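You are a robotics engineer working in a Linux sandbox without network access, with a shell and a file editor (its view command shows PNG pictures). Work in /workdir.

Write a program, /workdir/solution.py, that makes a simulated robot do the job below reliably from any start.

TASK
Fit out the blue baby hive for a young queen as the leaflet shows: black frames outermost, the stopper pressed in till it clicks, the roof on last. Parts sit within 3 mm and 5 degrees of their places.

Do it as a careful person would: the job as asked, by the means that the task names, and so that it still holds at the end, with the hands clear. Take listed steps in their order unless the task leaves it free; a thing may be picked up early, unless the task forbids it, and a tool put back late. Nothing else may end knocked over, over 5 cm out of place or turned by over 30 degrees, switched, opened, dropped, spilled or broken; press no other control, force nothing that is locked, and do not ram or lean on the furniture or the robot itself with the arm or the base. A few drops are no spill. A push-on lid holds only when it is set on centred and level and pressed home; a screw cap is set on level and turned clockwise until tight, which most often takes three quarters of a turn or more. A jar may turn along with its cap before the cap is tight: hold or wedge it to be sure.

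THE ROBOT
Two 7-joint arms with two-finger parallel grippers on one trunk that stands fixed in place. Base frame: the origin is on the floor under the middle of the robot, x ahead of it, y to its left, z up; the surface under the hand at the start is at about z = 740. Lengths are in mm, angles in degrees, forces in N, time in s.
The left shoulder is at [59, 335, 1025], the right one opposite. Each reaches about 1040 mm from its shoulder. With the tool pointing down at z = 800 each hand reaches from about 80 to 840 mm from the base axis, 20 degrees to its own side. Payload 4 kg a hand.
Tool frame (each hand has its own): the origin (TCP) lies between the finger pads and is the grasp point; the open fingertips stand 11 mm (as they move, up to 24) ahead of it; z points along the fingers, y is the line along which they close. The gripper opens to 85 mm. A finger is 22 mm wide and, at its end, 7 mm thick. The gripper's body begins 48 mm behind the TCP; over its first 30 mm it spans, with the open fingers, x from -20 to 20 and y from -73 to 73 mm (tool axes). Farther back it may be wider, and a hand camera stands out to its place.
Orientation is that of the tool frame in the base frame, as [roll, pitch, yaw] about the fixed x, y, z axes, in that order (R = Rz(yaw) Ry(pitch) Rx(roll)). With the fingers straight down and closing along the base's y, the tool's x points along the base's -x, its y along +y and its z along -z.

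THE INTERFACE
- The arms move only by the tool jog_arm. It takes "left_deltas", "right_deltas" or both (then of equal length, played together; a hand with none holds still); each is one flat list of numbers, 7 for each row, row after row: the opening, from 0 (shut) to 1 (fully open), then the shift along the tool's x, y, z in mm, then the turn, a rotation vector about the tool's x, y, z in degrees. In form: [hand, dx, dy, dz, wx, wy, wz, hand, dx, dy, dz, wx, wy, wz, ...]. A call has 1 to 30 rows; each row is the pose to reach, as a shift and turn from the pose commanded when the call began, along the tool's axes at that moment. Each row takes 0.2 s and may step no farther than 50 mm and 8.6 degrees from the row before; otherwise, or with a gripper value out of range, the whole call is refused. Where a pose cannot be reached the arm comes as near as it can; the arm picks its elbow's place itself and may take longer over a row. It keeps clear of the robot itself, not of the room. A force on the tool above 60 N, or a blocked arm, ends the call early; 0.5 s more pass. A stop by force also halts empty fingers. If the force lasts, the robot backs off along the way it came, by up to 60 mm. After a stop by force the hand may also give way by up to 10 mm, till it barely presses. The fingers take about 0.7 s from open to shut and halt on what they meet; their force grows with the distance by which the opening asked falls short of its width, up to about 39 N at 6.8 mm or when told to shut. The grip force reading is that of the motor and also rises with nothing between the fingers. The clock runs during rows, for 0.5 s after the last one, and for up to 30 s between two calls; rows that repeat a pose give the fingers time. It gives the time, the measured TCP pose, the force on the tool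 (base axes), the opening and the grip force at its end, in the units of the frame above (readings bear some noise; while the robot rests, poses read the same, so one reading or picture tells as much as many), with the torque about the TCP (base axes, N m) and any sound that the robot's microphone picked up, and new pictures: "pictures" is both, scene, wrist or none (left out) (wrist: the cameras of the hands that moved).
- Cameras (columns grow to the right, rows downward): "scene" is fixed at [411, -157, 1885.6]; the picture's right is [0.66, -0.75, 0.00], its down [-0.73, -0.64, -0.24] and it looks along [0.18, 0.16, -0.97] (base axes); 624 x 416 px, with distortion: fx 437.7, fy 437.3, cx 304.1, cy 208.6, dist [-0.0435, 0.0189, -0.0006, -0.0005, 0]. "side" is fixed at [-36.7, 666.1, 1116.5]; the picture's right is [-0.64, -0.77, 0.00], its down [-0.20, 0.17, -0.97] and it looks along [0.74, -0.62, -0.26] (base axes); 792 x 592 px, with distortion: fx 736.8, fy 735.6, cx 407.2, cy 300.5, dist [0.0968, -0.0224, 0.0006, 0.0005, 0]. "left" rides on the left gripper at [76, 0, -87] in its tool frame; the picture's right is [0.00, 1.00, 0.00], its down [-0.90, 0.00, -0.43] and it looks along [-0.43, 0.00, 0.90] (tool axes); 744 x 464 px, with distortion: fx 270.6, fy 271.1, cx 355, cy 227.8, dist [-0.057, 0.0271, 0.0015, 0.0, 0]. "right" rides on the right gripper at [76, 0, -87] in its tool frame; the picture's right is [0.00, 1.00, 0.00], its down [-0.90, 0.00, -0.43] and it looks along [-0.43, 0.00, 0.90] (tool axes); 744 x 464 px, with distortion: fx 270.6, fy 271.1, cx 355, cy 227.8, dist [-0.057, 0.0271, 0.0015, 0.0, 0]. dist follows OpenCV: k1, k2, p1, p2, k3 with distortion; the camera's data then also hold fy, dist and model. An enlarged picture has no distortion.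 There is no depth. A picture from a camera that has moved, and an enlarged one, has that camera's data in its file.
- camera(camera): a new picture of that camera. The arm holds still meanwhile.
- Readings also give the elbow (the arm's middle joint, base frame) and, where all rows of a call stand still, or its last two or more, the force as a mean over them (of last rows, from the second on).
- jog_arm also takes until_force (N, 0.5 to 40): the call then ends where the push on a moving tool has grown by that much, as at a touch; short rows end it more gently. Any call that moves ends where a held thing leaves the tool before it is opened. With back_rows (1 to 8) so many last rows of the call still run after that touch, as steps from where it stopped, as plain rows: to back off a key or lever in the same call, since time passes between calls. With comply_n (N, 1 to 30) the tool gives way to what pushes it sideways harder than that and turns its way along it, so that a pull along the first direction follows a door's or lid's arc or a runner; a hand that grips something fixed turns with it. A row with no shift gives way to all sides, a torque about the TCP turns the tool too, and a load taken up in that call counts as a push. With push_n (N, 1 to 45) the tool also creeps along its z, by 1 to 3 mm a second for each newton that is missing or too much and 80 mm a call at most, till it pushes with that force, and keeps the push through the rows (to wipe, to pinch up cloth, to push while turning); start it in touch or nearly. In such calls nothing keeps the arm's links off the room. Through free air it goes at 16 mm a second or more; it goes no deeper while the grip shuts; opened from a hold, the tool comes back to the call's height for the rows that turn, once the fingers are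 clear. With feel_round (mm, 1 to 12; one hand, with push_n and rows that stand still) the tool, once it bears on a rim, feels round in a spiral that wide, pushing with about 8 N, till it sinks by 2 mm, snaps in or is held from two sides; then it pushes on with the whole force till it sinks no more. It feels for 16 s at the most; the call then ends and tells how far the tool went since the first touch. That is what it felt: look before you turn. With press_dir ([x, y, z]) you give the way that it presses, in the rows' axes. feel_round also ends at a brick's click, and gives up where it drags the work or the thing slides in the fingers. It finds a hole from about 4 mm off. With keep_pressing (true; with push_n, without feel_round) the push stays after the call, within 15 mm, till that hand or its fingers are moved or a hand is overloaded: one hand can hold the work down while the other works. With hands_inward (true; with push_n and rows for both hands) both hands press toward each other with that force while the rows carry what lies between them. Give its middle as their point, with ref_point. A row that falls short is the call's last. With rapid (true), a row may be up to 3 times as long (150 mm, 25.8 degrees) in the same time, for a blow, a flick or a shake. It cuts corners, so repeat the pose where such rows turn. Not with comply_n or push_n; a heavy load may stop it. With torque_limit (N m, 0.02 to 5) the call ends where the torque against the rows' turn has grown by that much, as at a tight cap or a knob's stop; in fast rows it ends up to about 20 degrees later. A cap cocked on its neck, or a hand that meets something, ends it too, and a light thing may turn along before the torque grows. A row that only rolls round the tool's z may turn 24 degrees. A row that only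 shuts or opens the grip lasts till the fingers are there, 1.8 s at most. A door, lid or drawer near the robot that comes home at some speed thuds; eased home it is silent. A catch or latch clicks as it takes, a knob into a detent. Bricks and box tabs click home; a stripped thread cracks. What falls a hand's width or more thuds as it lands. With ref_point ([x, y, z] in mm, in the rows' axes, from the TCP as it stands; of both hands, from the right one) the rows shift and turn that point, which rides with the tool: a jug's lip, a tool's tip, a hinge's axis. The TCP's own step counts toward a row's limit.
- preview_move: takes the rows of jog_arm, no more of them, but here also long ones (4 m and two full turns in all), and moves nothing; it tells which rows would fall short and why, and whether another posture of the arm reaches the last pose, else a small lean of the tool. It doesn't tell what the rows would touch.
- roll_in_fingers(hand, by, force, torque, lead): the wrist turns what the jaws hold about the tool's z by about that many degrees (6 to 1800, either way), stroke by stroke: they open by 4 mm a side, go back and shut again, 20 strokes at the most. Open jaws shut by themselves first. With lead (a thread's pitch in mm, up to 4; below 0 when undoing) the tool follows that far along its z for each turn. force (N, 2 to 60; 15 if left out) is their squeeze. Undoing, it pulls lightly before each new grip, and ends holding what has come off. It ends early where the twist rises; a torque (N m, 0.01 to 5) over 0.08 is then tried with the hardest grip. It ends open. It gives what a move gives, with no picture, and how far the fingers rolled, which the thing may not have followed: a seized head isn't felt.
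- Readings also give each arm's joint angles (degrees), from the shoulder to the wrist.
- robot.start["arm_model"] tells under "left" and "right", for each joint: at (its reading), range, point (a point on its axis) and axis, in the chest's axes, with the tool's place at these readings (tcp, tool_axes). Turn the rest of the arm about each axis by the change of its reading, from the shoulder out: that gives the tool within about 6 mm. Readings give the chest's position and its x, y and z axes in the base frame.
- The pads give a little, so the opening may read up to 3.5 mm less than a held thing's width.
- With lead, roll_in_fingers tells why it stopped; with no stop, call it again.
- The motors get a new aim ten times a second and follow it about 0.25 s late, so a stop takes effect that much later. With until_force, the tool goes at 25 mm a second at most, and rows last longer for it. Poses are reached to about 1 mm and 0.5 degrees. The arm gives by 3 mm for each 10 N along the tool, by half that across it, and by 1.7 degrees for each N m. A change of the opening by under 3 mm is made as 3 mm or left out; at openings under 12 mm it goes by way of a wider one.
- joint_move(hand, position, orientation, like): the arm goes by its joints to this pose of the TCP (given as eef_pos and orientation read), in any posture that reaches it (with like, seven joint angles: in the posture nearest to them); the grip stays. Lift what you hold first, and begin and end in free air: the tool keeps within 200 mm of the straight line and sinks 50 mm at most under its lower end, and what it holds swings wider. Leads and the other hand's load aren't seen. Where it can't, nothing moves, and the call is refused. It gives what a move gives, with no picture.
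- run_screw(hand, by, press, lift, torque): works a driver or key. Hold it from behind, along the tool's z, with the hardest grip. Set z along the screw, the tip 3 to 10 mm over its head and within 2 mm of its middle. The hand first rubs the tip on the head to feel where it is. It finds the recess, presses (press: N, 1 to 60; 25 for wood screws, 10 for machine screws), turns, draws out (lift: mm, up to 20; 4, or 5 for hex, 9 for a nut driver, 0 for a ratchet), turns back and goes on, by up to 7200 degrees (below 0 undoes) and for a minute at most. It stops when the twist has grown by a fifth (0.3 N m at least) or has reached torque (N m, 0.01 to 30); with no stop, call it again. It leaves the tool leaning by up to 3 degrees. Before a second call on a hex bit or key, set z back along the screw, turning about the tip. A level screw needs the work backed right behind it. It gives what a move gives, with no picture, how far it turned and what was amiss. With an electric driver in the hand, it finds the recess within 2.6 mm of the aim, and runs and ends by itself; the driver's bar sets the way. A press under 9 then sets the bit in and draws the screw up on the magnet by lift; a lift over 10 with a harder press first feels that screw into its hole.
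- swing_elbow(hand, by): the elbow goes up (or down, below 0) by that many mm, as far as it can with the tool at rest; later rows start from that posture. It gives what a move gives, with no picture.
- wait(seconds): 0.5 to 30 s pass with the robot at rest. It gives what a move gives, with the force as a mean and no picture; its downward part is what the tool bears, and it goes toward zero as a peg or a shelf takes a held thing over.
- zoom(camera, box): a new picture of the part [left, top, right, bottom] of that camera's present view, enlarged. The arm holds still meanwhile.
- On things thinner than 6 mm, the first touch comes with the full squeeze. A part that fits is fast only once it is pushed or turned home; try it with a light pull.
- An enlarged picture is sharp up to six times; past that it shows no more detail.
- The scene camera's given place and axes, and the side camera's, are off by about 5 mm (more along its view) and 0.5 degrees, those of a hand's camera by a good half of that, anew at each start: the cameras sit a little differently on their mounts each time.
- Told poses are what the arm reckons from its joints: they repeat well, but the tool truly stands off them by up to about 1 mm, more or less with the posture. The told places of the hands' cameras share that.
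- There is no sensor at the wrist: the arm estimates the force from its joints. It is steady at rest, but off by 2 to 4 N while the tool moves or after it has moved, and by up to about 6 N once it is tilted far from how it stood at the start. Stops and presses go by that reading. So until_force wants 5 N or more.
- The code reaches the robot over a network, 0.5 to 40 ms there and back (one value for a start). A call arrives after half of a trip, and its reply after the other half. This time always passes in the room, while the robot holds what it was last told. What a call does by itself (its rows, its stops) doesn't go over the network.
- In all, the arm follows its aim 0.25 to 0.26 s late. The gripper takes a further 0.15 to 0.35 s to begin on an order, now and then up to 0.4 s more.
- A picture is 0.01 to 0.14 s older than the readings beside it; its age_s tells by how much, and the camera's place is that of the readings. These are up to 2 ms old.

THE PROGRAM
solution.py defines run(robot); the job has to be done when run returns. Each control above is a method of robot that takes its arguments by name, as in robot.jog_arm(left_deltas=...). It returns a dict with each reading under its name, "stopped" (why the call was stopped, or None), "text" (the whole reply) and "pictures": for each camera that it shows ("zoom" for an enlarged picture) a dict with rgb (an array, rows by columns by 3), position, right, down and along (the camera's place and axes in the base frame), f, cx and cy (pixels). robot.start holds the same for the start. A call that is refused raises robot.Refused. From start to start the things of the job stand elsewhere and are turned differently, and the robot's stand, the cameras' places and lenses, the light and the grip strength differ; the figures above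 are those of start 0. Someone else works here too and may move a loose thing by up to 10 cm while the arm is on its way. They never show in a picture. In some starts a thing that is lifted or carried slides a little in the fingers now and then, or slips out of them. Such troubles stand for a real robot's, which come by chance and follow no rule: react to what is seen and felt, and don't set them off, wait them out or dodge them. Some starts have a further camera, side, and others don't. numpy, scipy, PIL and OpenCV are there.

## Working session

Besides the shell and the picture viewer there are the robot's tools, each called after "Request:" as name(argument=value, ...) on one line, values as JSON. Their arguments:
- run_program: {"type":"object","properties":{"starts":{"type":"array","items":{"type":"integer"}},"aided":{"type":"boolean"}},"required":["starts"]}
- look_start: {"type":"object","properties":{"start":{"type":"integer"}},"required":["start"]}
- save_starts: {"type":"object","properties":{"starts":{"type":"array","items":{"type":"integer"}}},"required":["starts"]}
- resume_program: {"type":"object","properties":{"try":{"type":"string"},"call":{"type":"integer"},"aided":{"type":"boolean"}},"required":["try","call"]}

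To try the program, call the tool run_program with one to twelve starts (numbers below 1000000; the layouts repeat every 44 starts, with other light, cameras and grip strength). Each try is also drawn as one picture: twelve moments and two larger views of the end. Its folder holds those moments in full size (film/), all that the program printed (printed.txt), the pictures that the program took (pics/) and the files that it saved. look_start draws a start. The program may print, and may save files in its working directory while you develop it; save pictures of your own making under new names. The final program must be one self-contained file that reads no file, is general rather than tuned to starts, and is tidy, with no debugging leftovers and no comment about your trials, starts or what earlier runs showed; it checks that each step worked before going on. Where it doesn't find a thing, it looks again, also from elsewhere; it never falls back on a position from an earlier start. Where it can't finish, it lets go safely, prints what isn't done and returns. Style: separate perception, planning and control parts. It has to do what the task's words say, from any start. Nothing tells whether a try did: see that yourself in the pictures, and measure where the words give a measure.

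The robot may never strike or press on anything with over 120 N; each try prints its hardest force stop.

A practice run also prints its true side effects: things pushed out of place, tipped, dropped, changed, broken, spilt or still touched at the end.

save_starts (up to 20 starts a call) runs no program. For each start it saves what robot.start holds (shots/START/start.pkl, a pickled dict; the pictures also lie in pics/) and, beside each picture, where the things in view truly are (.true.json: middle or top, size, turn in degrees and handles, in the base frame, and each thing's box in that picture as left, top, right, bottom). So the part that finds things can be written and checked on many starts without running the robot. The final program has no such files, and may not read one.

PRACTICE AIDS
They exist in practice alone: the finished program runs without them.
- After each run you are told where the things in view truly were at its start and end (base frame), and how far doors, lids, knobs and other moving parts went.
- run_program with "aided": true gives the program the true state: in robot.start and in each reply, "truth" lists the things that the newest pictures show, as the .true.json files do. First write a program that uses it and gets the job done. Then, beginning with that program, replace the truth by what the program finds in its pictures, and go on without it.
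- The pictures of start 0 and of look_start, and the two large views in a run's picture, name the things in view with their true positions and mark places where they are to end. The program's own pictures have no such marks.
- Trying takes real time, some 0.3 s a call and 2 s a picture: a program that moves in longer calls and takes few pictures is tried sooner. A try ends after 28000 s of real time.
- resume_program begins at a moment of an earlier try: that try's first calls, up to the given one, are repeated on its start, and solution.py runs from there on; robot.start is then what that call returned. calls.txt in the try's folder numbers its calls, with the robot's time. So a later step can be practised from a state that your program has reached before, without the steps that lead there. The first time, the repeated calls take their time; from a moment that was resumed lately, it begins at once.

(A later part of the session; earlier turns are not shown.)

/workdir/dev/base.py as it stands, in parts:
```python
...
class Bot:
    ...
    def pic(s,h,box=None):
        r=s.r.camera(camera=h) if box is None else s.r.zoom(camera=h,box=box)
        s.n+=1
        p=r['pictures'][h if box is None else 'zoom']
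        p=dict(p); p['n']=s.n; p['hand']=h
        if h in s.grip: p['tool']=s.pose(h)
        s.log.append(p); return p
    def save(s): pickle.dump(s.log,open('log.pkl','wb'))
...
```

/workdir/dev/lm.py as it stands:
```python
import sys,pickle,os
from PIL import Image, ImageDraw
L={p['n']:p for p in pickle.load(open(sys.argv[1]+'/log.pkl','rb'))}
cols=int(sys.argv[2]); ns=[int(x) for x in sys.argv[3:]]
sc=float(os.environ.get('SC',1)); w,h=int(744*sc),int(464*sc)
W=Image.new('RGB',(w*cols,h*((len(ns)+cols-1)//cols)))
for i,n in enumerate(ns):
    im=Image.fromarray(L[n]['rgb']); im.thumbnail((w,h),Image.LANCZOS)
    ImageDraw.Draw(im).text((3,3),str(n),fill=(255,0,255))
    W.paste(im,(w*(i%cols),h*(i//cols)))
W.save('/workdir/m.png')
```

View /workdir/m.png

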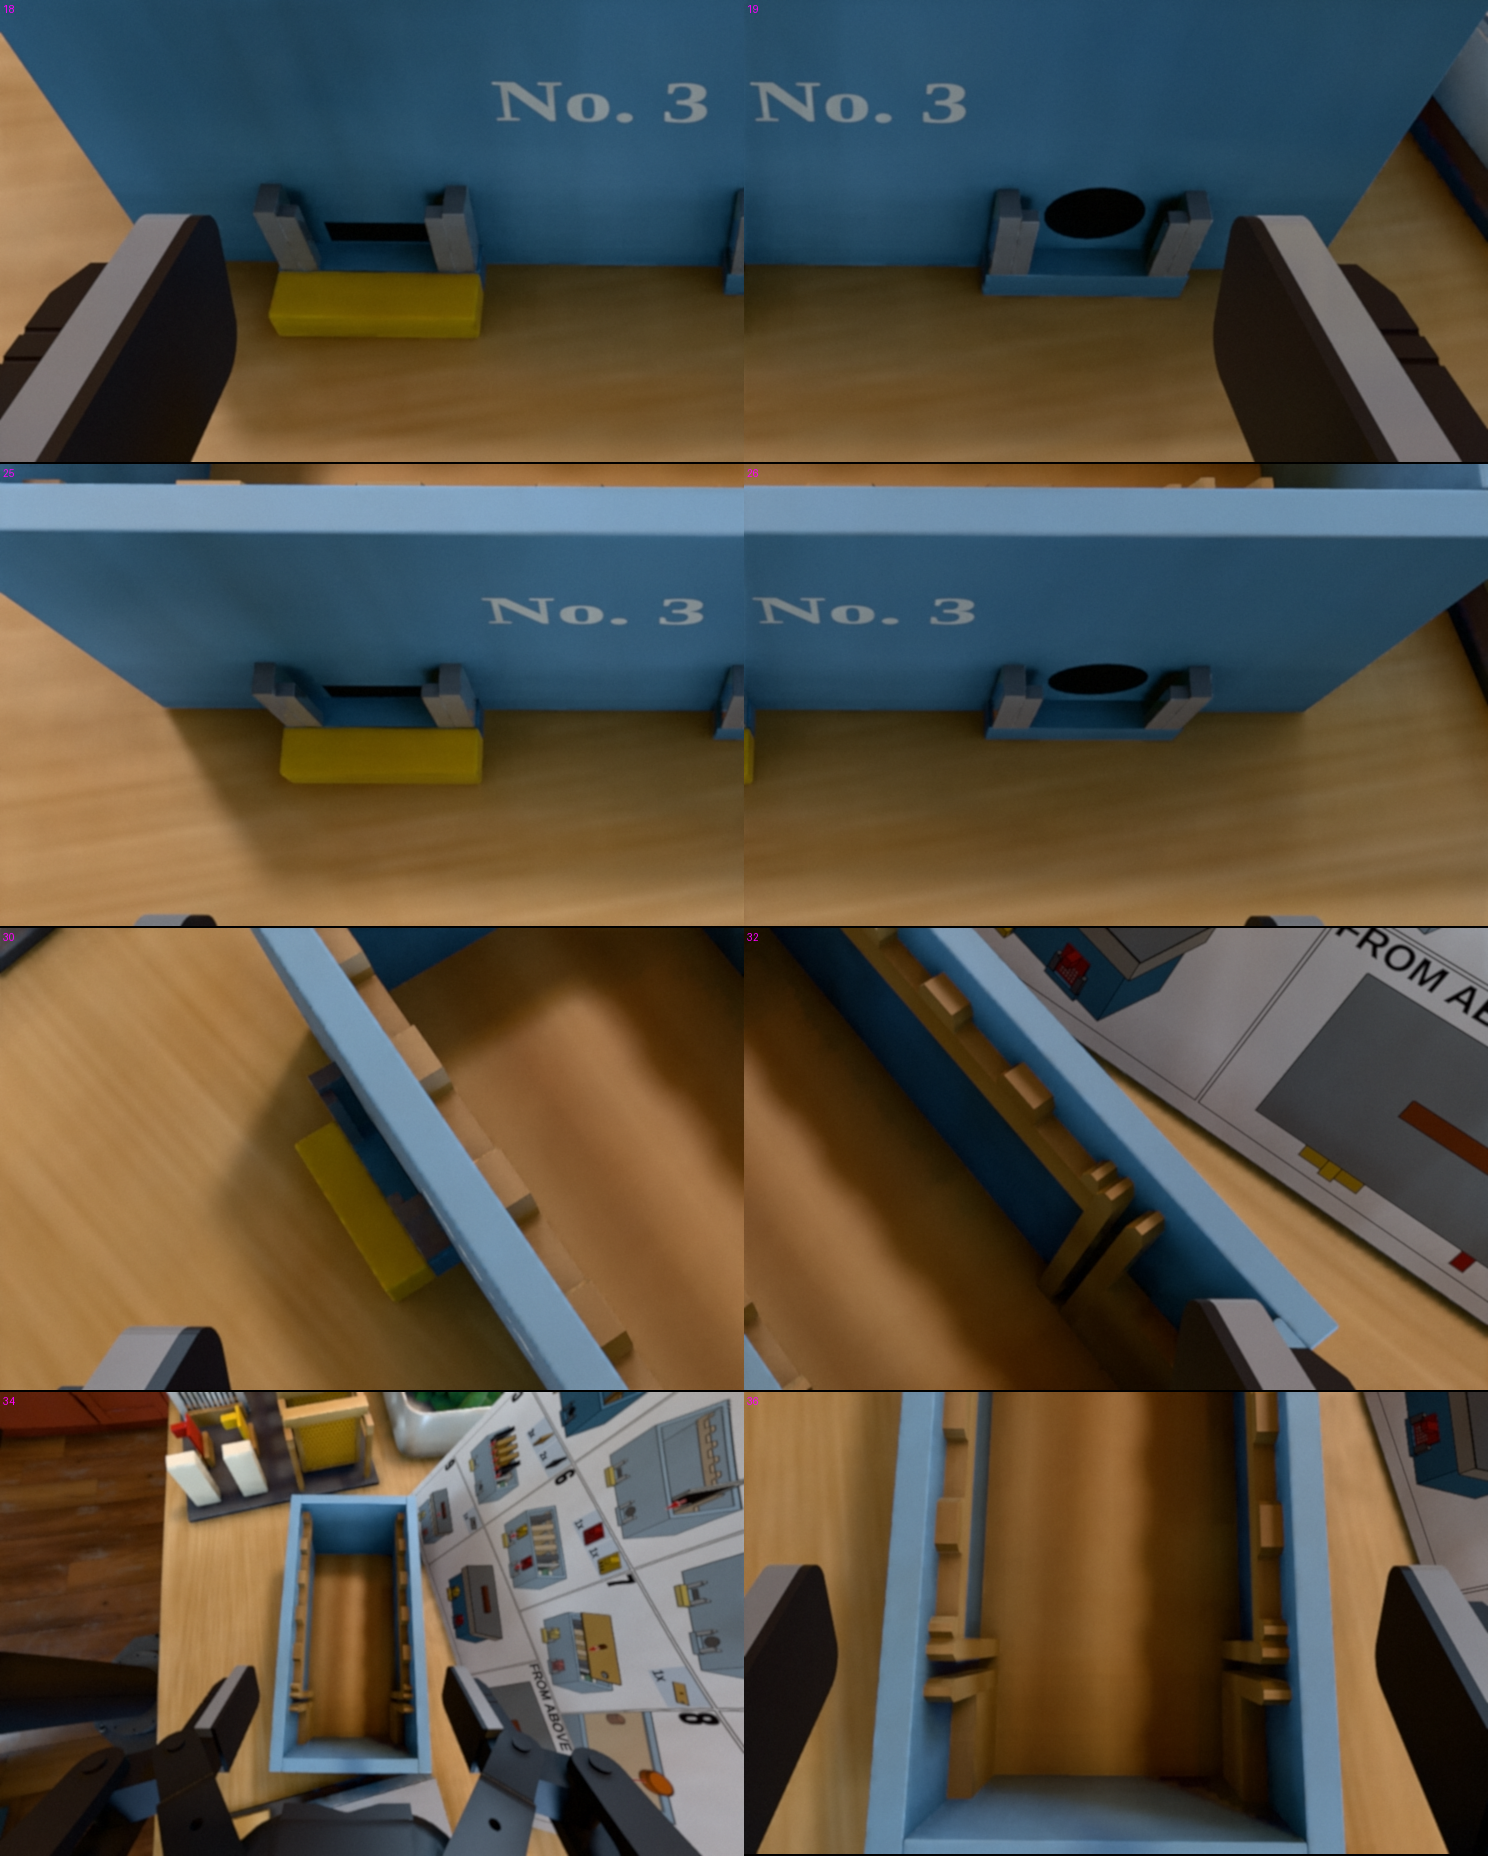

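```bash
cd /workdir; python3 dev/lm.py runs/004_start0 2 62 69 84 85 79 87 39 52
```

```text
(no output)
```

View /workdir/m.png

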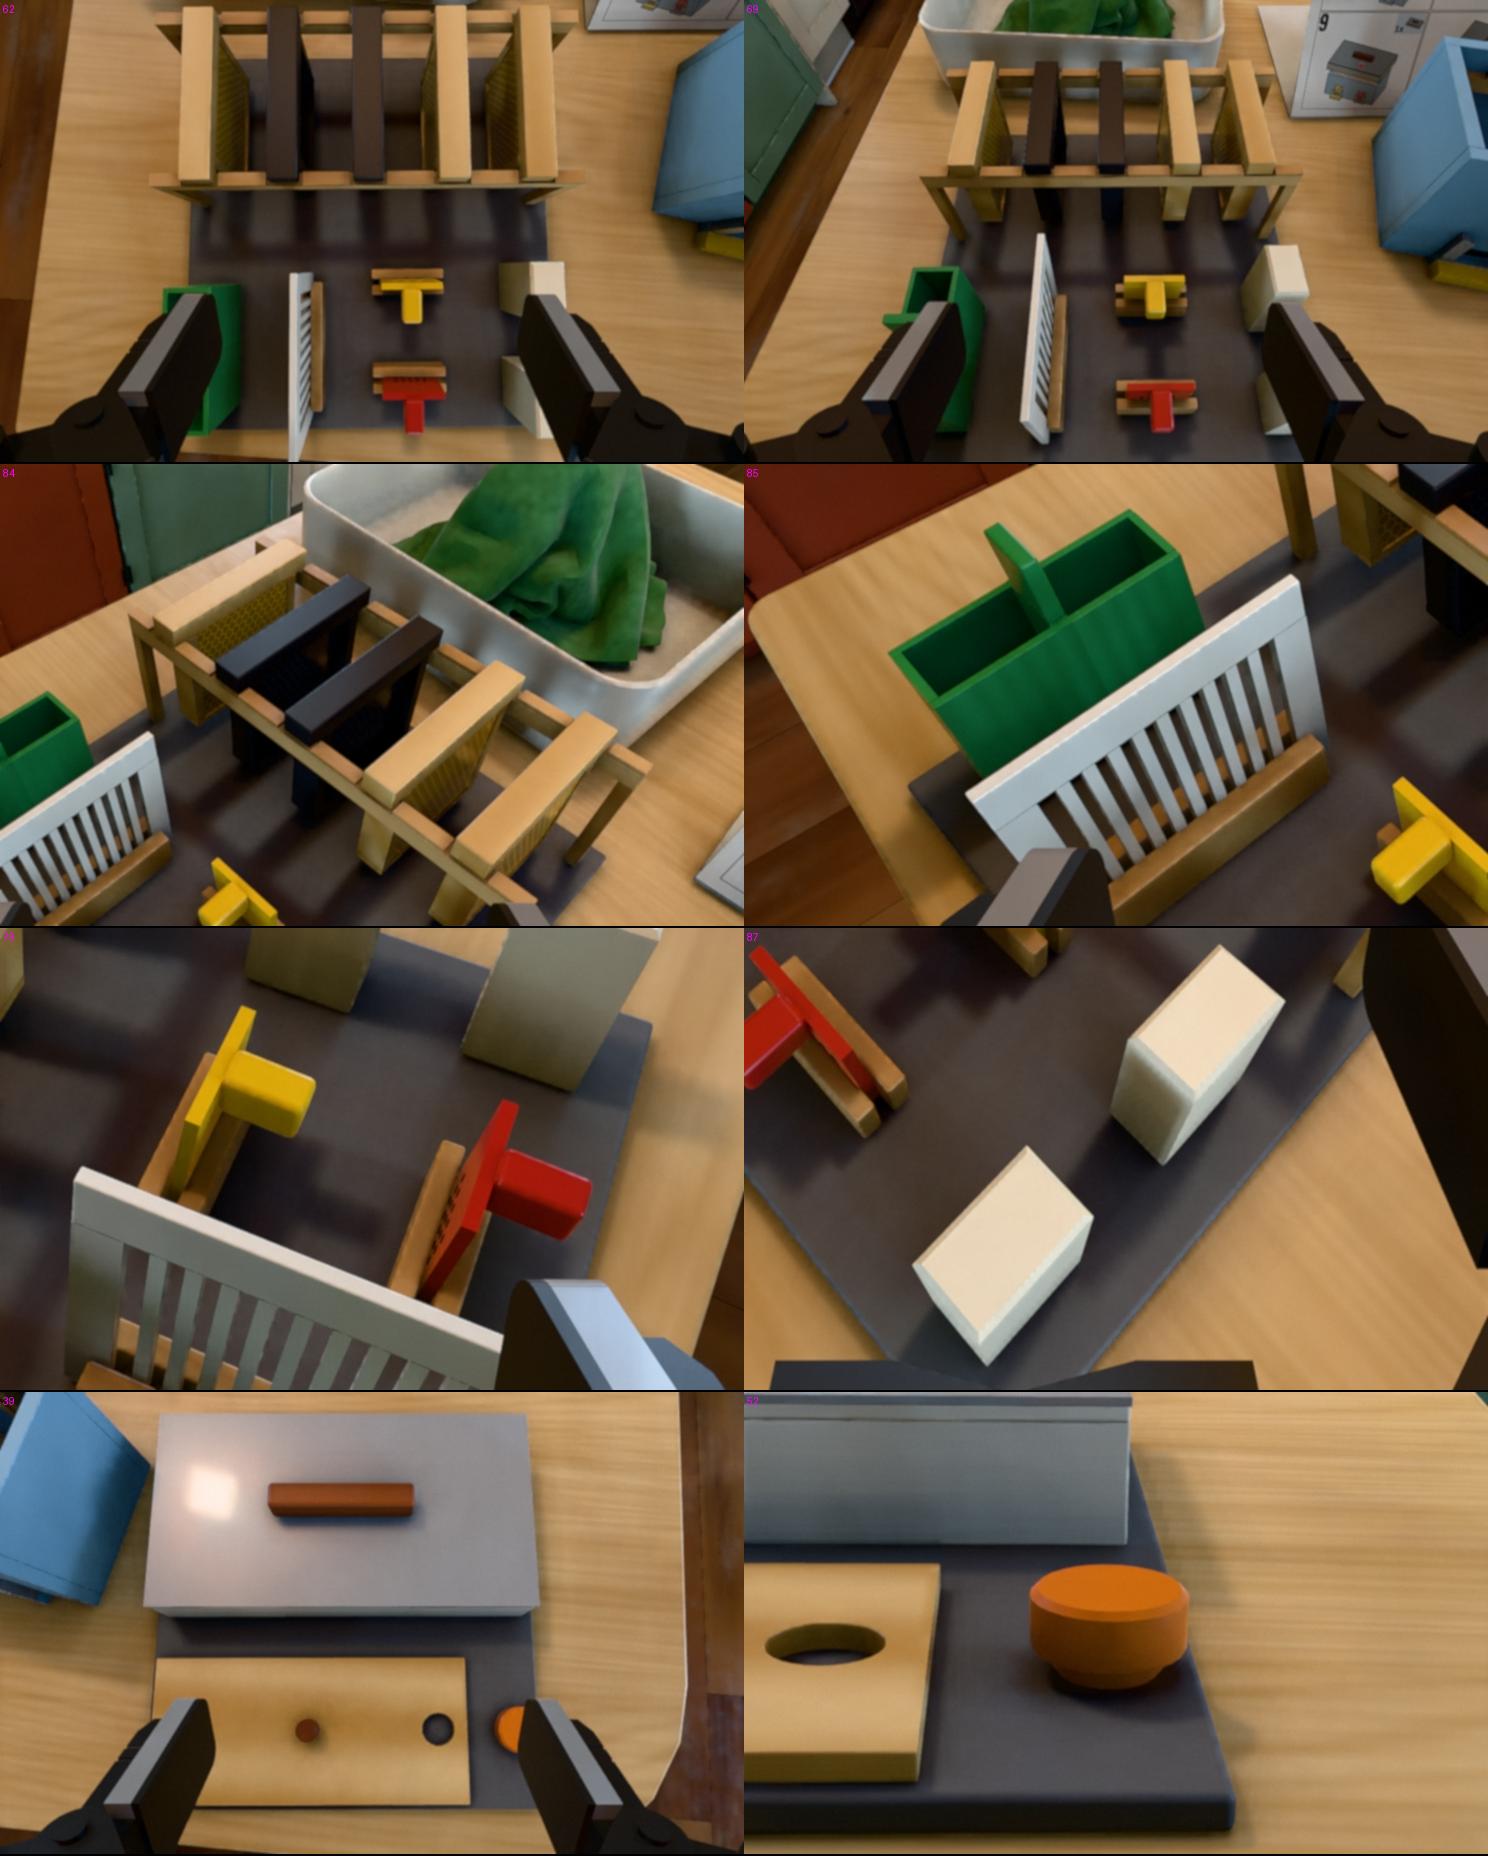

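```bash
cd /workdir; mkdir -p src; cat > src/a_geom.py <<'E'
import cv2
import numpy as np
from scipy.spatial.transform import Rotation

# ======================================================================
# Geometry (mm and degrees; poses are 4 x 4 matrices)
# ======================================================================

UP = np.array([0.0, 0.0, 1.0])


def pose(rotation=None, position=(0.0, 0.0, 0.0)):
    matrix = np.eye(4)
    if rotation is not None:
        matrix[:3, :3] = rotation
    matrix[:3, 3] = position
    return matrix


def shift(x=0.0, y=0.0, z=0.0):
    return pose(None, (x, y, z))


def turn(axis, degrees):
    return pose(Rotation.from_euler(axis, degrees, degrees=True).as_matrix())


def upright(x, y, z, yaw):
    return shift(x, y, z) @ turn("z", yaw)


def inv(matrix):
    return pose(matrix[:3, :3].T, -matrix[:3, :3].T @ matrix[:3, 3])


def apply(matrix, points):
    return np.asarray(points, float) @ matrix[:3, :3].T + matrix[:3, 3]


def from_twist(twist):
    """Pose from a shift and a rotation vector."""
    return pose(Rotation.from_rotvec(twist[3:], degrees=True).as_matrix(), twist[:3])


def to_twist(matrix):
    return np.r_[matrix[:3, 3], Rotation.from_matrix(matrix[:3, :3]).as_rotvec(degrees=True)]


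def gap(first, second):
    """Distance and angle between two poses."""
    twist = to_twist(inv(first) @ second)
    return np.linalg.norm(twist[:3]), np.linalg.norm(twist[3:])


def yaw_of(matrix):
    return np.degrees(np.arctan2(matrix[1, 0], matrix[0, 0]))


def lean_of(matrix):
    return np.degrees(np.arccos(np.clip(matrix[2, 2], -1.0, 1.0)))


def wrap(degrees, period=360.0):
    return (degrees + period / 2) % period - period / 2


def unit(vectors):
    return vectors / np.maximum(np.linalg.norm(vectors, axis=-1, keepdims=True), 1e-9)
E
cat > dev/core.py <<'E'
exec(open('/workdir/src/a_geom.py').read())
import pickle
from PIL import Image
class View:
    def __init__(s,pic,fix=None):
        s.rgb=pic['rgb']; s.img=pic['rgb'].astype(np.float32)
        R=np.c_[pic['right'],pic['down'],pic['along']]; u,_,vt=np.linalg.svd(R)
        s.told=pose(u@vt,pic['position']); s.T=s.told if fix is None else s.told@fix
        s.f=np.array([pic['f'],pic.get('fy',pic['f'])]); s.c=np.array([pic['cx'],pic['cy']]); s.dist=pic.get('dist'); s.pic=pic
    def pix(s,Pc):
        xy=Pc[...,:2]/np.maximum(Pc[...,2:],1e-3)
        if s.dist is not None:
            k1,k2,p1,p2,k3=s.dist; x,y=xy[...,0],xy[...,1]; r=x*x+y*y; d=1+r*(k1+r*(k2+r*k3))
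            xy=np.stack([x*d+2*p1*x*y+p2*(r+2*x*x),y*d+p1*(r+2*y*y)+2*p2*x*y],-1)
        return xy*s.f+s.c
    def project(s,P): return s.pix(apply(inv(s.T),P))
    def ray(s,uv):
        xy=(np.array(uv,float)-s.c)/s.f
        if s.dist is not None: xy=cv2.undistortPoints(xy.reshape(1,1,2),np.eye(3),s.dist).ravel()
        return s.T[:3,:3]@np.r_[xy,1]
def B(x0,x1,y0,y1,z0,z1): return np.array([[min(x0,x1),min(y0,y1),min(z0,z1)],[max(x0,x1),max(y0,y1),max(z0,z1)]],float)
def inside(P,boxes): return ((P[:,None]>boxes[None,:,0])&(P[:,None]<boxes[None,:,1])).all(2).any(1)
def samples(boxes,counts=None,sp=3.):
    P=[];D=[];N1=[];N2=[];cs=[];I=np.eye(3)
    for b in boxes:
        for a in range(3):
            i,j=(a+1)%3,(a+2)%3
            n=max(1,int((b[1,a]-b[0,a])/sp)) if counts is None else counts[len(cs)]
            cs.append(n); t=(np.arange(n)+.5)/n
            for si in(0,1):
                for sj in (0,1):
                    p=np.zeros((n,3)); p[:,a]=b[0,a]+t*(b[1,a]-b[0,a]); p[:,i]=b[si,i]; p[:,j]=b[sj,j]
                    P.append(p); D.append(np.tile(I[a],(n,1))); N1.append(np.tile(I[i]*(2*si-1),(n,1))); N2.append(np.tile(I[j]*(2*sj-1),(n,1)))
    P,D,N1,N2=map(np.concatenate,(P,D,N1,N2)); e=.3
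    a=inside(P+e*N1-e*N2,boxes); b=inside(P-e*N1+e*N2,boxes); c=inside(P+e*N1+e*N2,boxes)
    keep=(~a&~b&~c)|(c&(a^b))
    return P,D,keep,cs
def hidden(P,C,boxes,eps=.15):
    d=C-P; d=np.where(abs(d)<1e-9,1e-9,d)
    t0=(boxes[None,:,0]+eps-P[:,None])/d[:,None]; t1=(boxes[None,:,1]-eps-P[:,None])/d[:,None]
    lo=np.minimum(t0,t1).max(2); hi=np.maximum(t0,t1).min(2)
    return ((lo<hi)&(hi>0)&(lo<1)).any(1)
def grip_boxes(w=85.):
    tip=11+13*np.sqrt(max(0,1-(w/85)**2))
    return np.array([B(-13,13,s*(w/2-2),s*(w/2+10),tip-42,tip+2) for s in(-1,1)]+[B(-15,15,s*(w/2+4),s*(w/2+24),tip-60,tip-12) for s in(-1,1)]+[B(-22,22,s*(w/2-10),s*75,-80,tip-38) for s in(-1,1)]+[B(-40,40,-45,45,-140,-65)])
def search(v,uv,n,R):
    o=np.arange(-R-2,R+2.1,1.); t=np.c_[-n[:,1],n[:,0]]
    pr=0
    for k in(-2,-1,0,1,2):
        m=(uv[:,None]+o[None,:,None]*n[:,None]+k*t[:,None]).astype(np.float32)
        pr=pr+cv2.remap(v.img,m,None,cv2.INTER_LINEAR,borderMode=cv2.BORDER_REPLICATE)/5
    g=np.linalg.norm(pr[:,2:]-pr[:,:-2],axis=2)/2; o=o[1:-1]
    mid=g[:,1:-1]; pk=(mid>=g[:,:-2])&(mid>g[:,2:])
    sc=np.where(pk,np.minimum(mid,12)*np.exp(-.5*(o[1:-1]/(.7*R))**2),0)
    k=sc.argmax(1); i=np.arange(len(k)); a,b,c=g[i,k],g[i,k+1],g[i,k+2]
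    off=o[1:-1][k]+.5*(a-c)/np.minimum(a-2*b+c,-1e-6)
    return off,np.where(sc[i,k]>0,b,0)
def visible(v,T,boxes,P,keep,others=()):
    C=apply(inv(T),v.T[:3,3]); W=apply(T,P); Pc=apply(inv(v.T),W); uv=v.pix(Pc); h,w=v.img.shape[:2]
    ok=keep&(Pc[:,2]>20)&(uv[:,0]>5)&(uv[:,0]<w-6)&(uv[:,1]>5)&(uv[:,1]<h-6)&(abs(Pc[:,:2]/Pc[:,2:]).max(1)<1.7)
    i=np.flatnonzero(ok); ok[i]&=~hidden(P[i],C,boxes)
    oth=list(others)
    if 'tool' in v.pic: oth.append((v.pic['tool'],grip_boxes(v.pic.get('width',85.))))
    for To,bo in oth:
        i=np.flatnonzero(ok); ok[i]&=~hidden(apply(inv(To),W[i]),apply(inv(To),v.T[:3,3]),bo)
    return ok
def joint_fit(views,objs,dims,free,fix,nuis,ranges,verbose=True,nsig=(.5,.06)):
    "objs: list of dict(fn,T,sig); dims: dict of sizes; free: names to fit"
    for Rmm in ranges:
        hands=sorted(fix); shots=sorted({v.shot for v in views})
        no=6*len(objs); nh=no+6*len(hands); ns=nh+6*len(shots); N=ns+len(free)
        for v in views: v.T=v.told@from_twist(fix[v.pic['hand']])@from_twist(nuis.setdefault(v.shot,np.zeros(6)))
        H=np.zeros((N,N)); g=np.zeros(N); st=[]
        bx=[np.array(o['fn'](dims)) for o in objs]
        for k,o in enumerate(objs):
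            P,D,keep,cs=samples(bx[k],sp=o.get('sp',3.)); dP={}
            if 'mask' in o: keep=keep&o['mask'](P,D)
            for j,name in enumerate(free):
                d2=dict(dims); d2[name]+=.01; b2=np.array(o['fn'](d2))
                if abs(b2-bx[k]).max()>0: dP[j]=(samples(b2,cs)[0]-P)/.01
            for v in views:
                ok=visible(v,o['T'],bx[k],P,keep,[(q['T'],bx[m]) for m,q in enumerate(objs) if m!=k])
                if ok.sum()<3: continue
                M=inv(v.T)@o['T']; Pb=P[ok]; Pc=apply(M,Pb); uv=v.pix(Pc); t=v.pix(apply(M,Pb+.1*D[ok]))-uv; t=unit(t); n=np.c_[-t[:,1],t[:,0]]
                ppm=v.f[0]/np.median(Pc[:,2]); R=int(max(2,Rmm*ppm))
                off,s=search(v,uv,n,R)
                gc=np.stack([((v.pix(Pc+.01*e)-uv)*n).sum(1)/.01 for e in np.eye(3)],1); gb=gc@M[:3,:3]
                w=np.clip((s-1.5)/6,0,1)/(1+(off/max(.5,R/4))**2)**2/.5**2/8
                J=np.zeros((len(off),N)); J[:,6*k:6*k+6]=np.c_[gb,np.cross(Pb,gb)*np.pi/180]
                Jc=-np.c_[gc,np.cross(Pc,gc)*np.pi/180]
                a=no+6*hands.index(v.pic['hand']); J[:,a:a+6]=Jc; a=nh+6*shots.index(v.shot); J[:,a:a+6]=Jc
                for j,d in dP.items(): J[:,ns+j]=(gb*d[ok]).sum(1)
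                H+=J.T@(J*w[:,None]); g+=J.T@(w*off); st.append(off[s>4]/ppm)
        sig=np.r_[np.concatenate([o['sig'] for o in objs]),np.tile([3,3,3,.3,.3,.3],len(hands)),np.tile([nsig[0]]*3+[nsig[1]]*3,len(shots)),np.full(len(free),.5)]
        x0=np.r_[np.zeros(no),np.concatenate([fix[h] for h in hands]),np.concatenate([nuis[s] for s in shots]),np.zeros(len(free))]
        dx=np.linalg.solve(H+np.diag(1/sig**2),g-x0/sig**2)
        for k,o in enumerate(objs): o['T']=o['T']@from_twist(dx[6*k:6*k+6])
        for k,h in enumerate(hands): fix[h]=fix[h]+dx[no+6*k:no+6*k+6]
        for k,s in enumerate(shots): nuis[s]=nuis[s]+dx[nh+6*k:nh+6*k+6]
        for j,name in enumerate(free): dims[name]+=dx[ns+j]
    for v in views: v.T=v.told@from_twist(fix[v.pic['hand']])@from_twist(nuis[v.shot])
    if verbose: print('median mm',np.median(abs(np.concatenate(st))).round(3),{h:fix[h].round(2) for h in fix},{k:round(float(dims[k]),2) for k in free})
def load(path,ns=None):
    V={}
    for p in pickle.load(open(path+'/log.pkl','rb')):
        if ns is None or p['n'] in ns:
            v=View(p); v.shot=(path,)+tuple(p['tool'][:3,3]) if 'tool' in p else 0; V[p['n']]=v
    return V
def draw(v,objs,dims,gamma=1):
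    im=(255*(v.rgb/255)**gamma).astype(np.uint8); bx=[np.array(o['fn'](dims)) for o in objs]
    for k,o in enumerate(objs):
        P,D,keep,_=samples(bx[k],sp=1.5); ok=visible(v,o['T'],bx[k],P,keep,[(q['T'],bx[m]) for m,q in enumerate(objs) if m!=k])
        for u in np.round(v.project(apply(o['T'],P[ok]))).astype(int): im[u[1],u[0]]=(255,0,255)
    return im
def rect(v,T,o,ex,ey,xr,yr,s=6,gamma=.7,grid=10):
    "picture on a plane of the object's frame, with a grid"
    xs=np.arange(xr[0],xr[1],1/s); ys=np.arange(yr[1],yr[0],-1/s)
    P=np.array(o,float)+xs[None,:,None]*np.array(ex)+ys[:,None,None]*np.array(ey)
    im=cv2.remap(v.rgb,v.project(apply(T,P)).astype(np.float32),None,cv2.INTER_CUBIC); im=(255*(im/255)**gamma).astype(np.uint8)
    for x in np.arange(np.ceil(xr[0]/grid)*grid,xr[1],grid):
        u=int(round((x-xr[0])*s)); im[::4,u]=(255,0,255); cv2.putText(im,'%d'%x,(u+1,10),0,.35,(255,255,0))
    for y in np.arange(np.floor(yr[1]/grid)*grid,yr[0],-grid):
        u=int(round((yr[1]-y)*s)); im[u,::4]=(255,0,255); cv2.putText(im,'%d'%y,(0,u-1),0,.35,(255,255,0))
    return im
def sheet(ims,cols=1,name='/workdir/m.png'):
    rows=[ims[i:i+cols] for i in range(0,len(ims),cols)]
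    W=Image.new('RGB',(max(sum(i.shape[1]+2 for i in r) for r in rows),sum(max(i.shape[0] for i in r)+2 for r in rows))); y=0
    for r in rows:
        x=0
        for i in r: W.paste(Image.fromarray(i),(x,y)); x+=i.shape[1]+2
        y+=max(i.shape[0] for i in r)+2
    W.save(name)
E
cat > dev/f1.py <<'E'
from core import *
V=load('../runs/004_start0')
vs=[V[n] for n in V if 11<=n<=36 or 55<=n<=59]
def hive(d):
    L,W,H,t=d['L'],d['W'],d['H'],d['t']
    return [B(-L,L,s*W,s*(W-t),0,H) for s in(-1,1)]+[B(s*L,s*(L-t),-W+t,W-t,0,H) for s in (-1,1)]+[B(-L+t,L-t,-W+t,W-t,0,d['fl'])]
dims=dict(L=126.,W=63.,H=115.,t=10.,fl=8.)
o=dict(fn=hive,T=upright(752,-51,740,-99),sig=[9,9,9,9,.001,.001],mask=lambda P,D:(P[:,2]>110)|(abs(P[:,0])>120)|(abs(P[:,1])>60))
o['sig']=[9,9,9,.001,.001,9]
fix={'left':np.zeros(6),'right':np.zeros(6)};nu={}
joint_fit(vs,[o],dims,[],fix,nu,[6,6,5,4,3,3,2,2])
joint_fit(vs,[o],dims,['W','H','t'],fix,nu,[2,2,1.5,1,1,1])
print(o['T'][:3,3],yaw_of(o['T'])); print(np.array(list(nu.values())).round(2))
pickle.dump((o['T'],fix,nu),open('f1.pkl','wb'))
T=o['T']
sheet([rect(V[20],T,(0,47,0),(1,0,0),(0,0,1),(-120,0),(60,118)),rect(V[21],T,(0,47,0),(1,0,0),(0,0,1),(0,120),(0,118)),rect(V[36],T,(0,0,102),(1,0,0),(0,1,0),(20,120),(-60,60)),rect(V[17],T,(0,-72,0),(1,0,0),(0,0,1),(-100,100),(-5,60),s=4)],2)
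E
cd dev; time python3 f1.py
```

```text
median mm 0.13 {'left': array([ 0.15,  1.88, -3.93, -0.  ,  0.29,  0.06]), 'right': array([ 1.8 , -1.67, -1.81, -0.16,  0.1 , -0.1 ])} {}
median mm 0.118 {'left': array([-0.17,  1.88, -4.11, -0.03,  0.32,  0.03]), 'right': array([ 1.43, -1.72, -2.01, -0.17,  0.15, -0.11])} {'W': 62.94, 'H': 115.68, 't': 9.93}
[752.41588145 -49.51010784 738.55170913] -99.56833532039164
[[ 0.24 -0.01  0.25  0.03  0.01  0.01]
 [-0.14  0.04 -0.51  0.01 -0.05  0.04]
 [-0.11 -0.4  -0.16 -0.05 -0.02 -0.01]
 [-0.15  0.2   0.2   0.02  0.04 -0.06]
 [ 0.2   0.12  0.16 -0.01  0.02  0.01]
 [-0.    0.05 -0.11 -0.    0.01  0.  ]]
real	0m3.720s
user	0m3.986s
sys	0m0.746s
```

View /workdir/m.png

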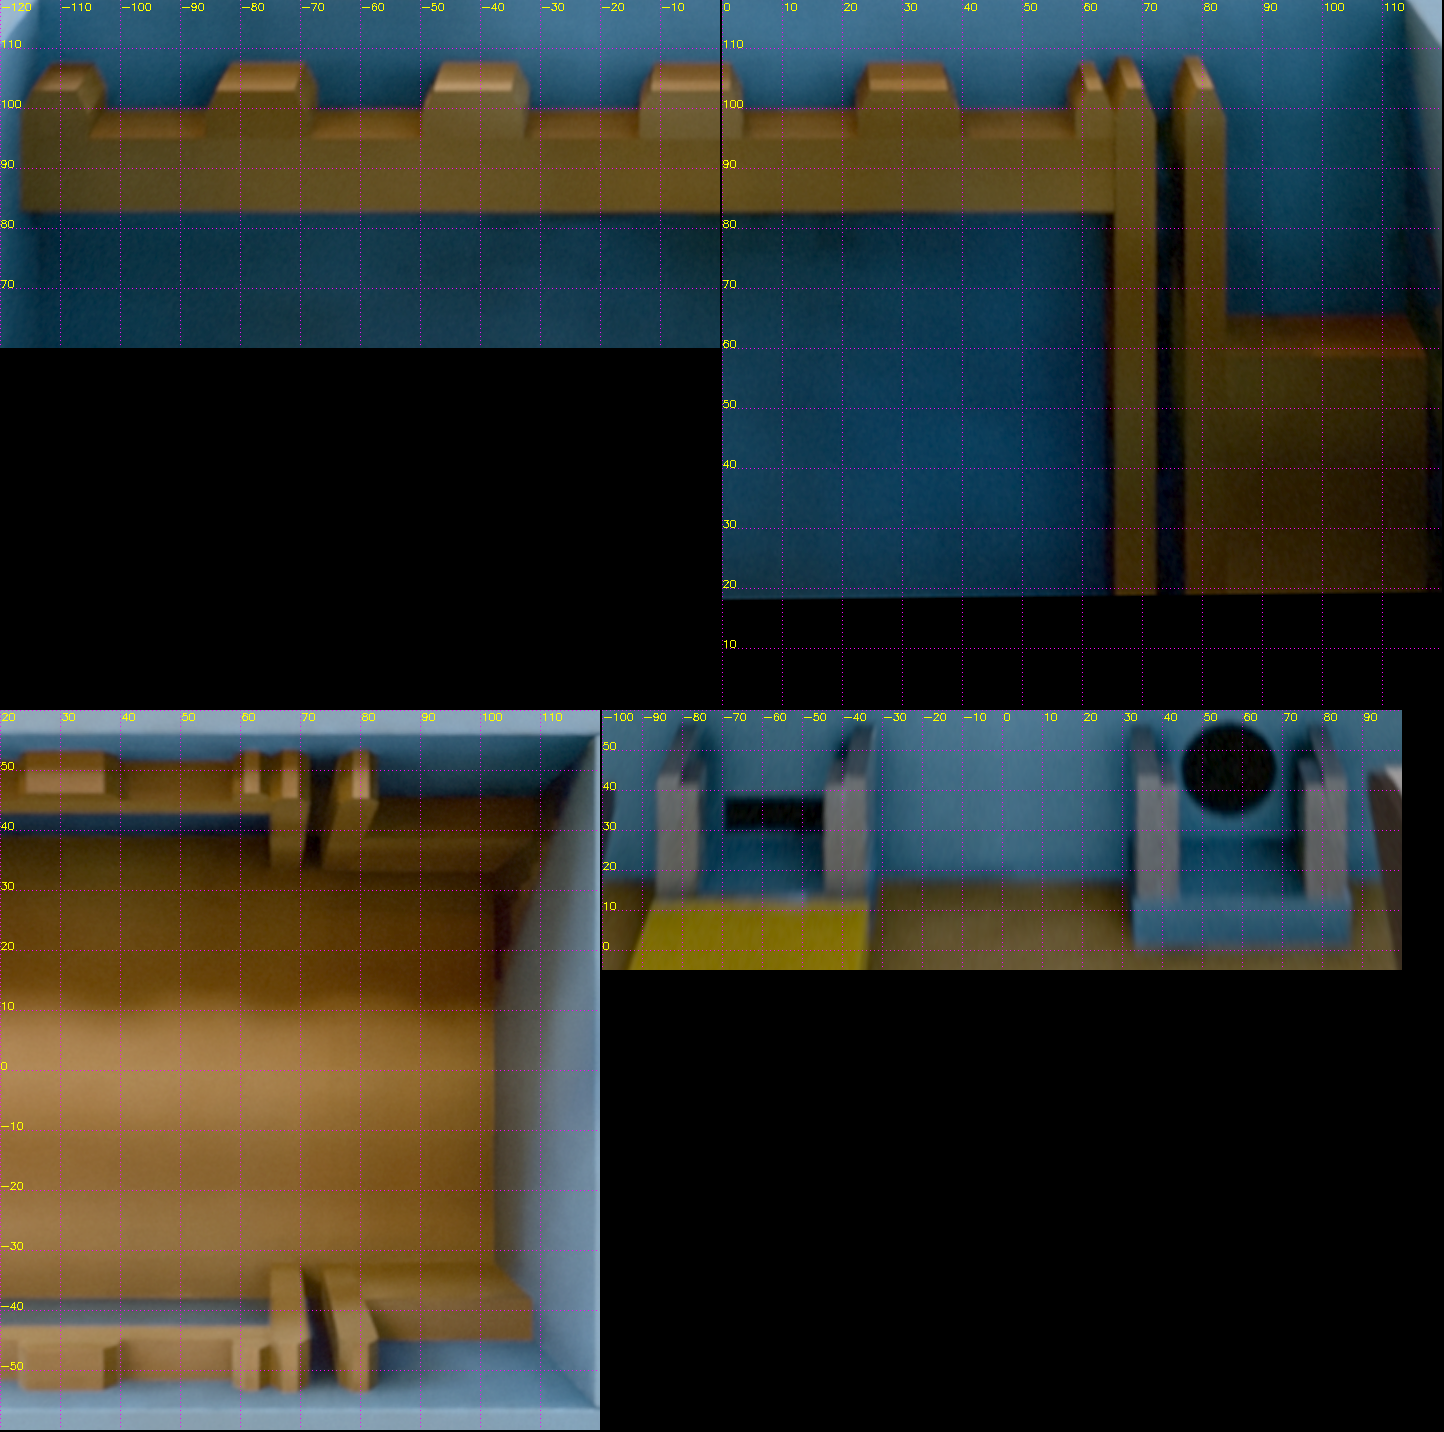

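```bash
cd /workdir/dev; cat > models.py <<'E'
from core import *
def hive(d):
    L,W,H,t=d['L'],d['W'],d['H'],d['t']; w=W-t; l=L-t
    b=[B(-L,L,s*W,s*w,0,H) for s in(-1,1)]+[B(s*L,s*l,-w,w,0,H) for s in (-1,1)]+[B(-l,l,-w,w,0,d['fl'])]
    for s in(-1,1):
        y0,y1=s*d['ry'],s*w
        b.append(B(-l,d['p0'],y0,y1,d['r0'],d['r1']))
        e=[-l]+[d['n0']+i*d['np']+k*d['nw']/2 for i in range(5) for k in(-1,1)]+[d['p0']]
        for i in range(6): b.append(B(e[2*i],e[2*i+1],y0,y1,d['r1'],d['r1']+4)); b.append(B(e[2*i]+2,e[2*i+1]-2,y0,y1,d['r1']+4,d['r2']))
        b+=[B(d['p0'],d['p1'],y0,y1,d['fl'],98),B(d['p2'],d['p3'],y0,y1,d['fl'],98),B(d['p3'],l,s*d['by'],y1,d['fl'],d['bz'])]
    for x in(d['g0'],d['g1']):
        b.append(B(x-d['gb'],x+d['gb'],-W,-W-d['gd'],0,d['gz0']))
        for s in(-1,1):
            b.append(B(x+s*d['go'],x+s*d['gi'],-W,-W-d['gd2'],d['gz0'],d['gz1']))
            b.append(B(x+s*d['gl'],x+s*d['gi'],-W-d['gs'],-W-d['gd2'],d['gz0'],d['gz2']))
    b.append(B(d['g0']-d['yl'],d['g0']+d['yl'],-W-d['gd'],-85,0,d['yz']))
    return b
def frame(d):
    return [B(-9,9,-52,52,-d['f_bar'],0)]+[B(-d['f_t'],d['f_t'],s*d['f_w'],s*d['f_i'],-85,-d['f_bar']) for s in(-1,1)]+[B(-d['f_t'],d['f_t'],-d['f_i'],d['f_i'],-85,-d['f_b']),B(-d['f_c'],d['f_c'],-d['f_i'],d['f_i'],-d['f_b'],-d['f_bar'])]
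def excl(d): return [B(-d['e_t'],d['e_t'],-52,52,0,96)]
def feeder(d):
    x,y,h,t=d['d_x'],d['d_y'],d['d_h'],d['d_t']
    return [B(s*x,s*(x-t),-y,y,0,h) for s in(-1,1)]+[B(t-x,x-t,s*y,s*(y-t),0,h) for s in(-1,1)]+[B(t-x,x-t,t-y,y-t,0,3),B(-d['d_tw'],d['d_tw'],-d['d_tt'],d['d_tt'],3,d['d_H'])]
def fond(d): return [B(-d['o_x'],d['o_x'],-d['o_y'],d['o_y'],0,d['o_h'])]
def slide(d): return [B(-d['s_w'],d['s_w'],-d['s_t'],d['s_t'],0,d['s_h']),B(-d['s_tw'],d['s_tw'],-d['s_tl'],-d['s_t'],d['s_z0'],d['s_z1'])]
def board(d):
    b=[B(-140,140,-145,145,0,8)]
    for s in(-1,1):
        b.append(B(-d['b_l'],d['b_l'],d['b_y']+s*d['b_o'],d['b_y']+s*d['b_i'],d['b_z0'],d['b_z1']))
    return b
def cover(d): return [B(-115,115,-52,52,0,d['c_t'])]
def roof(d): return [B(-136,136,-73,73,d['o_z']-2,d['o_z']),B(-d['r_x'],d['r_x'],-d['r_y'],d['r_y'],0,d['o_z']-2),B(-d['h_l'],d['h_l'],-d['h_w'],d['h_w'],d['o_z'],58)]
E
cat > f2.py <<'E'
from models import *
V=load('../runs/004_start0')
vs=[V[n] for n in V if 11<=n<=36 or 55<=n<=59]
T,fix,nu=pickle.load(open('f1.pkl','rb'))
dims=dict(L=126.,W=63.,H=115.,t=10.,fl=8.,ry=45.,r0=82.,r1=94.,r2=102.,n0=-95.,np=36.,nw=19.6,p0=64.6,p1=71.2,p2=76.4,p3=82.6,by=45.,bz=58.,g0=-58.,g1=58.,gb=27.,gd=9.5,gd2=9.,gz0=12.,gz1=43.,gz2=40.,go=26.5,gi=21.,gl=16.,gs=5.5,yl=26.,yz=11.)
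o=dict(fn=hive,T=T@shift(0,0,.68),sig=[9,9,9,.001,.001,9],sp=2.)
fr=[k for k in dims if k not in('L','W','H','t')]
joint_fit(vs,[o],dims,fr,fix,nu,[2,2,2,1.5,1.5,1.5,1,1,1,1])
print(o['T'][:3,3],yaw_of(o['T']))
pickle.dump((o['T'],fix,nu,dims),open('f2.pkl','wb'))
sheet([draw(V[n],[o],dims,.6) for n in(19,26,36,56)],2)
E
python3 f2.py
```

```text
median mm 0.164 {'left': array([-0.38,  2.13, -4.1 ,  0.04,  0.34,  0.05]), 'right': array([ 1.58, -1.76, -1.94, -0.15,  0.14, -0.09])} {'fl': 10.34, 'ry': 45.93, 'r0': 82.93, 'r1': 95.11, 'r2': 103.07, 'n0': -95.26, 'np': 36.05, 'nw': 19.25, 'p0': 64.96, 'p1': 71.76, 'p2': 76.62, 'p3': 83.47, 'by': 44.82, 'bz': 60.26, 'g0': -58.75, 'g1': 59.42, 'gb': 26.73, 'gd': 8.64, 'gd2': 8.47, 'gz0': 11.27, 'gz1': 41.54, 'gz2': 39.7, 'go': 26.88, 'gi': 21.13, 'gl': 15.88, 'gs': 4.87, 'yl': 26.75, 'yz': 10.95}
[752.56068432 -49.60481939 739.30425645] -99.58598827383554
```

View /workdir/m.png

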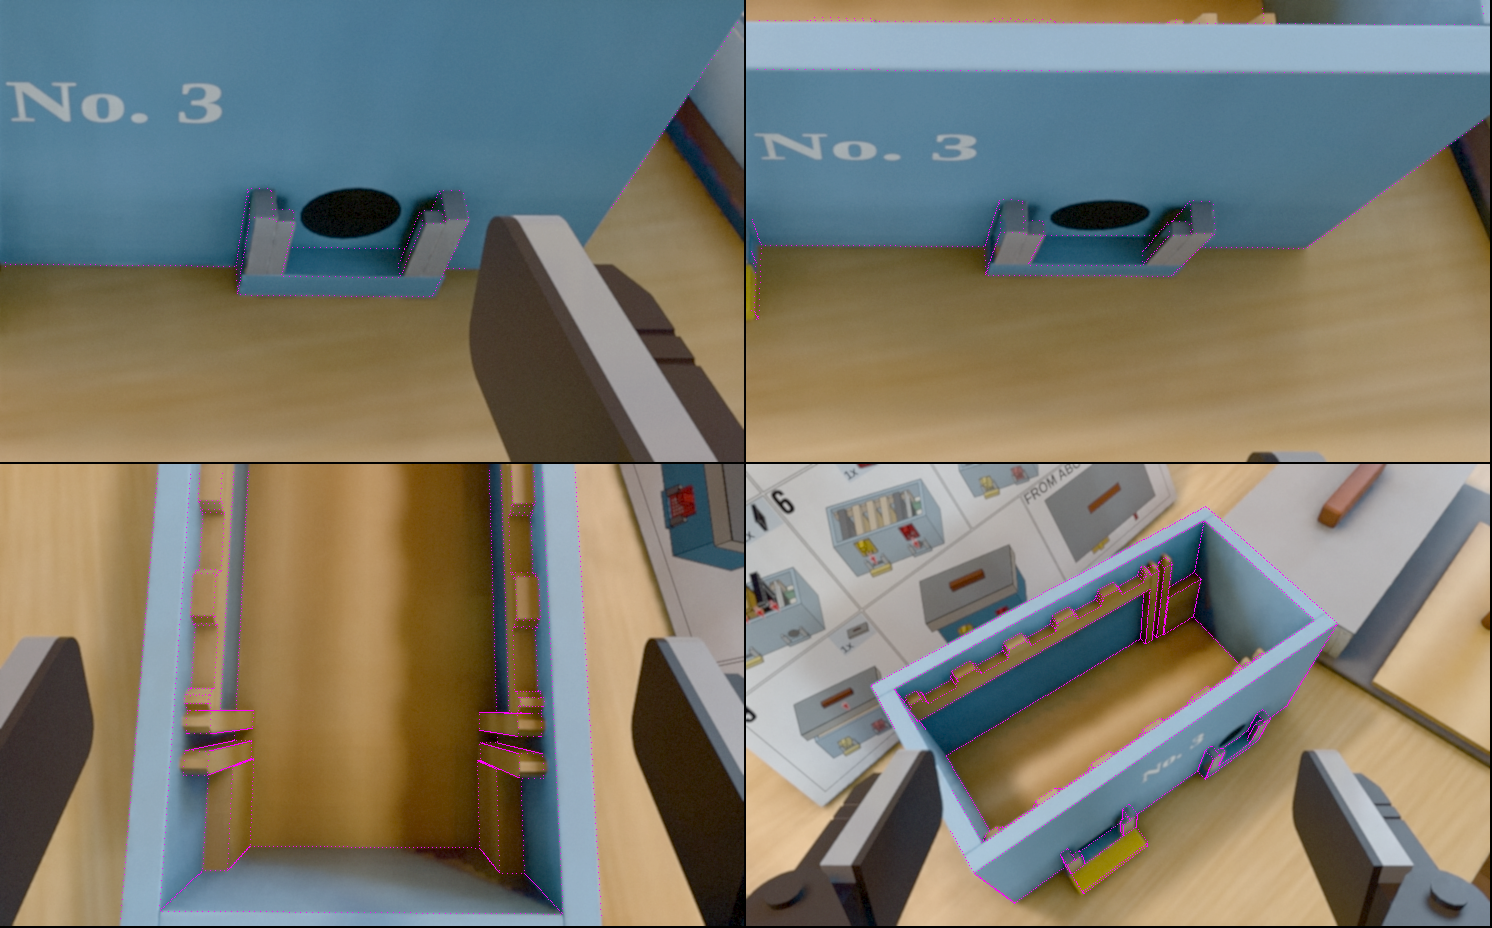

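```bash
cd /workdir/dev; cat > f3.py <<'E'
from models import *
V=load('../runs/004_start0')
vs=[V[n] for n in V if n>=61]
T,fix,nu,dims=pickle.load(open('f2.pkl','rb'))
dims.update(f_bar=10.,f_t=9.,f_w=44.,f_i=38.,f_b=78.,f_c=6.,e_t=2.,d_x=15.,d_y=44.,d_h=72.,d_t=2.,d_tw=12.,d_tt=2.,d_H=96.,o_x=10.5,o_y=17.5,o_h=72.,s_w=20.,s_t=2.,s_h=54.,s_tw=6.,s_tl=24.,s_z0=38.,s_z1=54.,b_l=130.,b_y=77.,b_o=53.,b_i=46.,b_z0=85.,b_z1=94.)
S=[9,9,9,3,3,3]
O=[dict(fn=frame,T=upright(x,y,843,-86),sig=S) for x,y in((745,415),(749,365),(752,315),(756,265),(760,215))]
O+=[dict(fn=excl,T=upright(592,346,748,-86),sig=S),dict(fn=feeder,T=upright(586,415,748,-86),sig=S)]
O+=[dict(fn=fond,T=upright(x,y,748,-86),sig=S) for x,y in((643,196),(573,191))]
O+=[dict(fn=slide,T=upright(x,y,748,-86)@shift(0,11+1.4,0)@turn('x',3),sig=S,sp=1.5) for x,y in((630,278),(560,272))]
O+=[dict(fn=board,T=upright(675,309,740,-86),sig=S)]
joint_fit(vs,O,dims,[],fix,nu,[5,4,3,3,2])
fr=[k for k in dims if k[:2] in('f_','e_','d_','o_','s_','b_')]
joint_fit(vs,O,dims,fr,fix,nu,[3,3,2,2,2,1.5,1.5,1,1,1])
for o in O: print(o['fn'].__name__,to_twist(inv(O[-1]['T'])@o['T']).round(2),o['T'][:3,3].round(1))
pickle.dump((O,fix,nu,dims),open('f3.pkl','wb'))
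sheet([draw(V[n],O,dims,.6) for n in(77,84,85,79)],2)
E
time python3 f3.py
```

```text
median mm 0.442 {'left': array([ 0.68,  3.84, -3.39,  0.25,  0.18,  0.03]), 'right': array([0., 0., 0., 0., 0., 0.])} {}
median mm 0.243 {'left': array([ 0.6 ,  2.05, -2.45, -0.01,  0.21, -0.1 ]), 'right': array([0., 0., 0., 0., 0., 0.])} {'f_bar': 10.74, 'f_t': 8.98, 'f_w': 42.38, 'f_i': 36.87, 'f_b': 78.65, 'f_c': 7.32, 'e_t': 2.09, 'd_x': 14.97, 'd_y': 43.73, 'd_h': 70.24, 'd_t': 2.48, 'd_tw': 11.26, 'd_tt': 3.02, 'd_H': 94.27, 'o_x': 10.54, 'o_y': 17.56, 'o_h': 70.39, 's_w': 20.04, 's_t': 2.05, 's_h': 51.6, 's_tw': 5.88, 's_tl': 23.8, 's_z0': 40.37, 's_z1': 52.39, 'b_l': 129.61, 'b_y': 77.88, 'b_o': 54.05, 'b_i': 45.95, 'b_z0': 83.05, 'b_z1': 95.76}
frame [-99.81  77.79 104.57  -0.17   0.11   0.11] [744.5 415.1 841. ]
frame [-50.23  78.1  104.52  -0.45  -0.22   0.23] [748.6 365.7 841. ]
frame [ -0.17  77.78 104.73  -0.59  -0.11   0.22] [752.2 315.7 841.1]
frame [ 4.9810e+01  7.7790e+01  1.0467e+02 -2.2000e-01 -1.0000e-01  2.0000e-02] [756.1 265.9 841. ]
frame [ 9.9720e+01  7.7890e+01  1.0455e+02 -2.1000e-01  1.0000e-02 -1.1000e-01] [760.  216.2 840.9]
excl [-4.509e+01 -7.990e+01  9.600e+00  4.000e-02  1.700e+00 -4.000e-02] [591.5 348.4 746. ]
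feeder [-1.1266e+02 -8.0160e+01  1.0990e+01 -5.0000e-02  1.0000e+00  1.0000e-02] [586.  415.7 747.5]
fond [ 1.0996e+02 -3.9980e+01  1.2450e+01  6.0000e-02  2.0000e-02 -1.6000e-01] [643.3 196.9 748.8]
fond [ 1.1004e+02 -1.1003e+02  1.2310e+01  3.0000e-02  9.0000e-02  1.0000e-02] [573.5 191.4 748.7]
slide [ 27.83 -34.45  10.45   3.     0.23   0.06] [642.4 279.2 746.8]
slide [ 2.8120e+01 -1.0405e+02  1.0440e+01  3.4000e+00 -1.3000e-01  3.0000e-02] [573.1 273.5 746.8]
board [0. 0. 0. 0. 0. 0.] [674.6 309.6 736.4]
real	0m14.894s
user	0m26.799s
sys	0m0.554s
```

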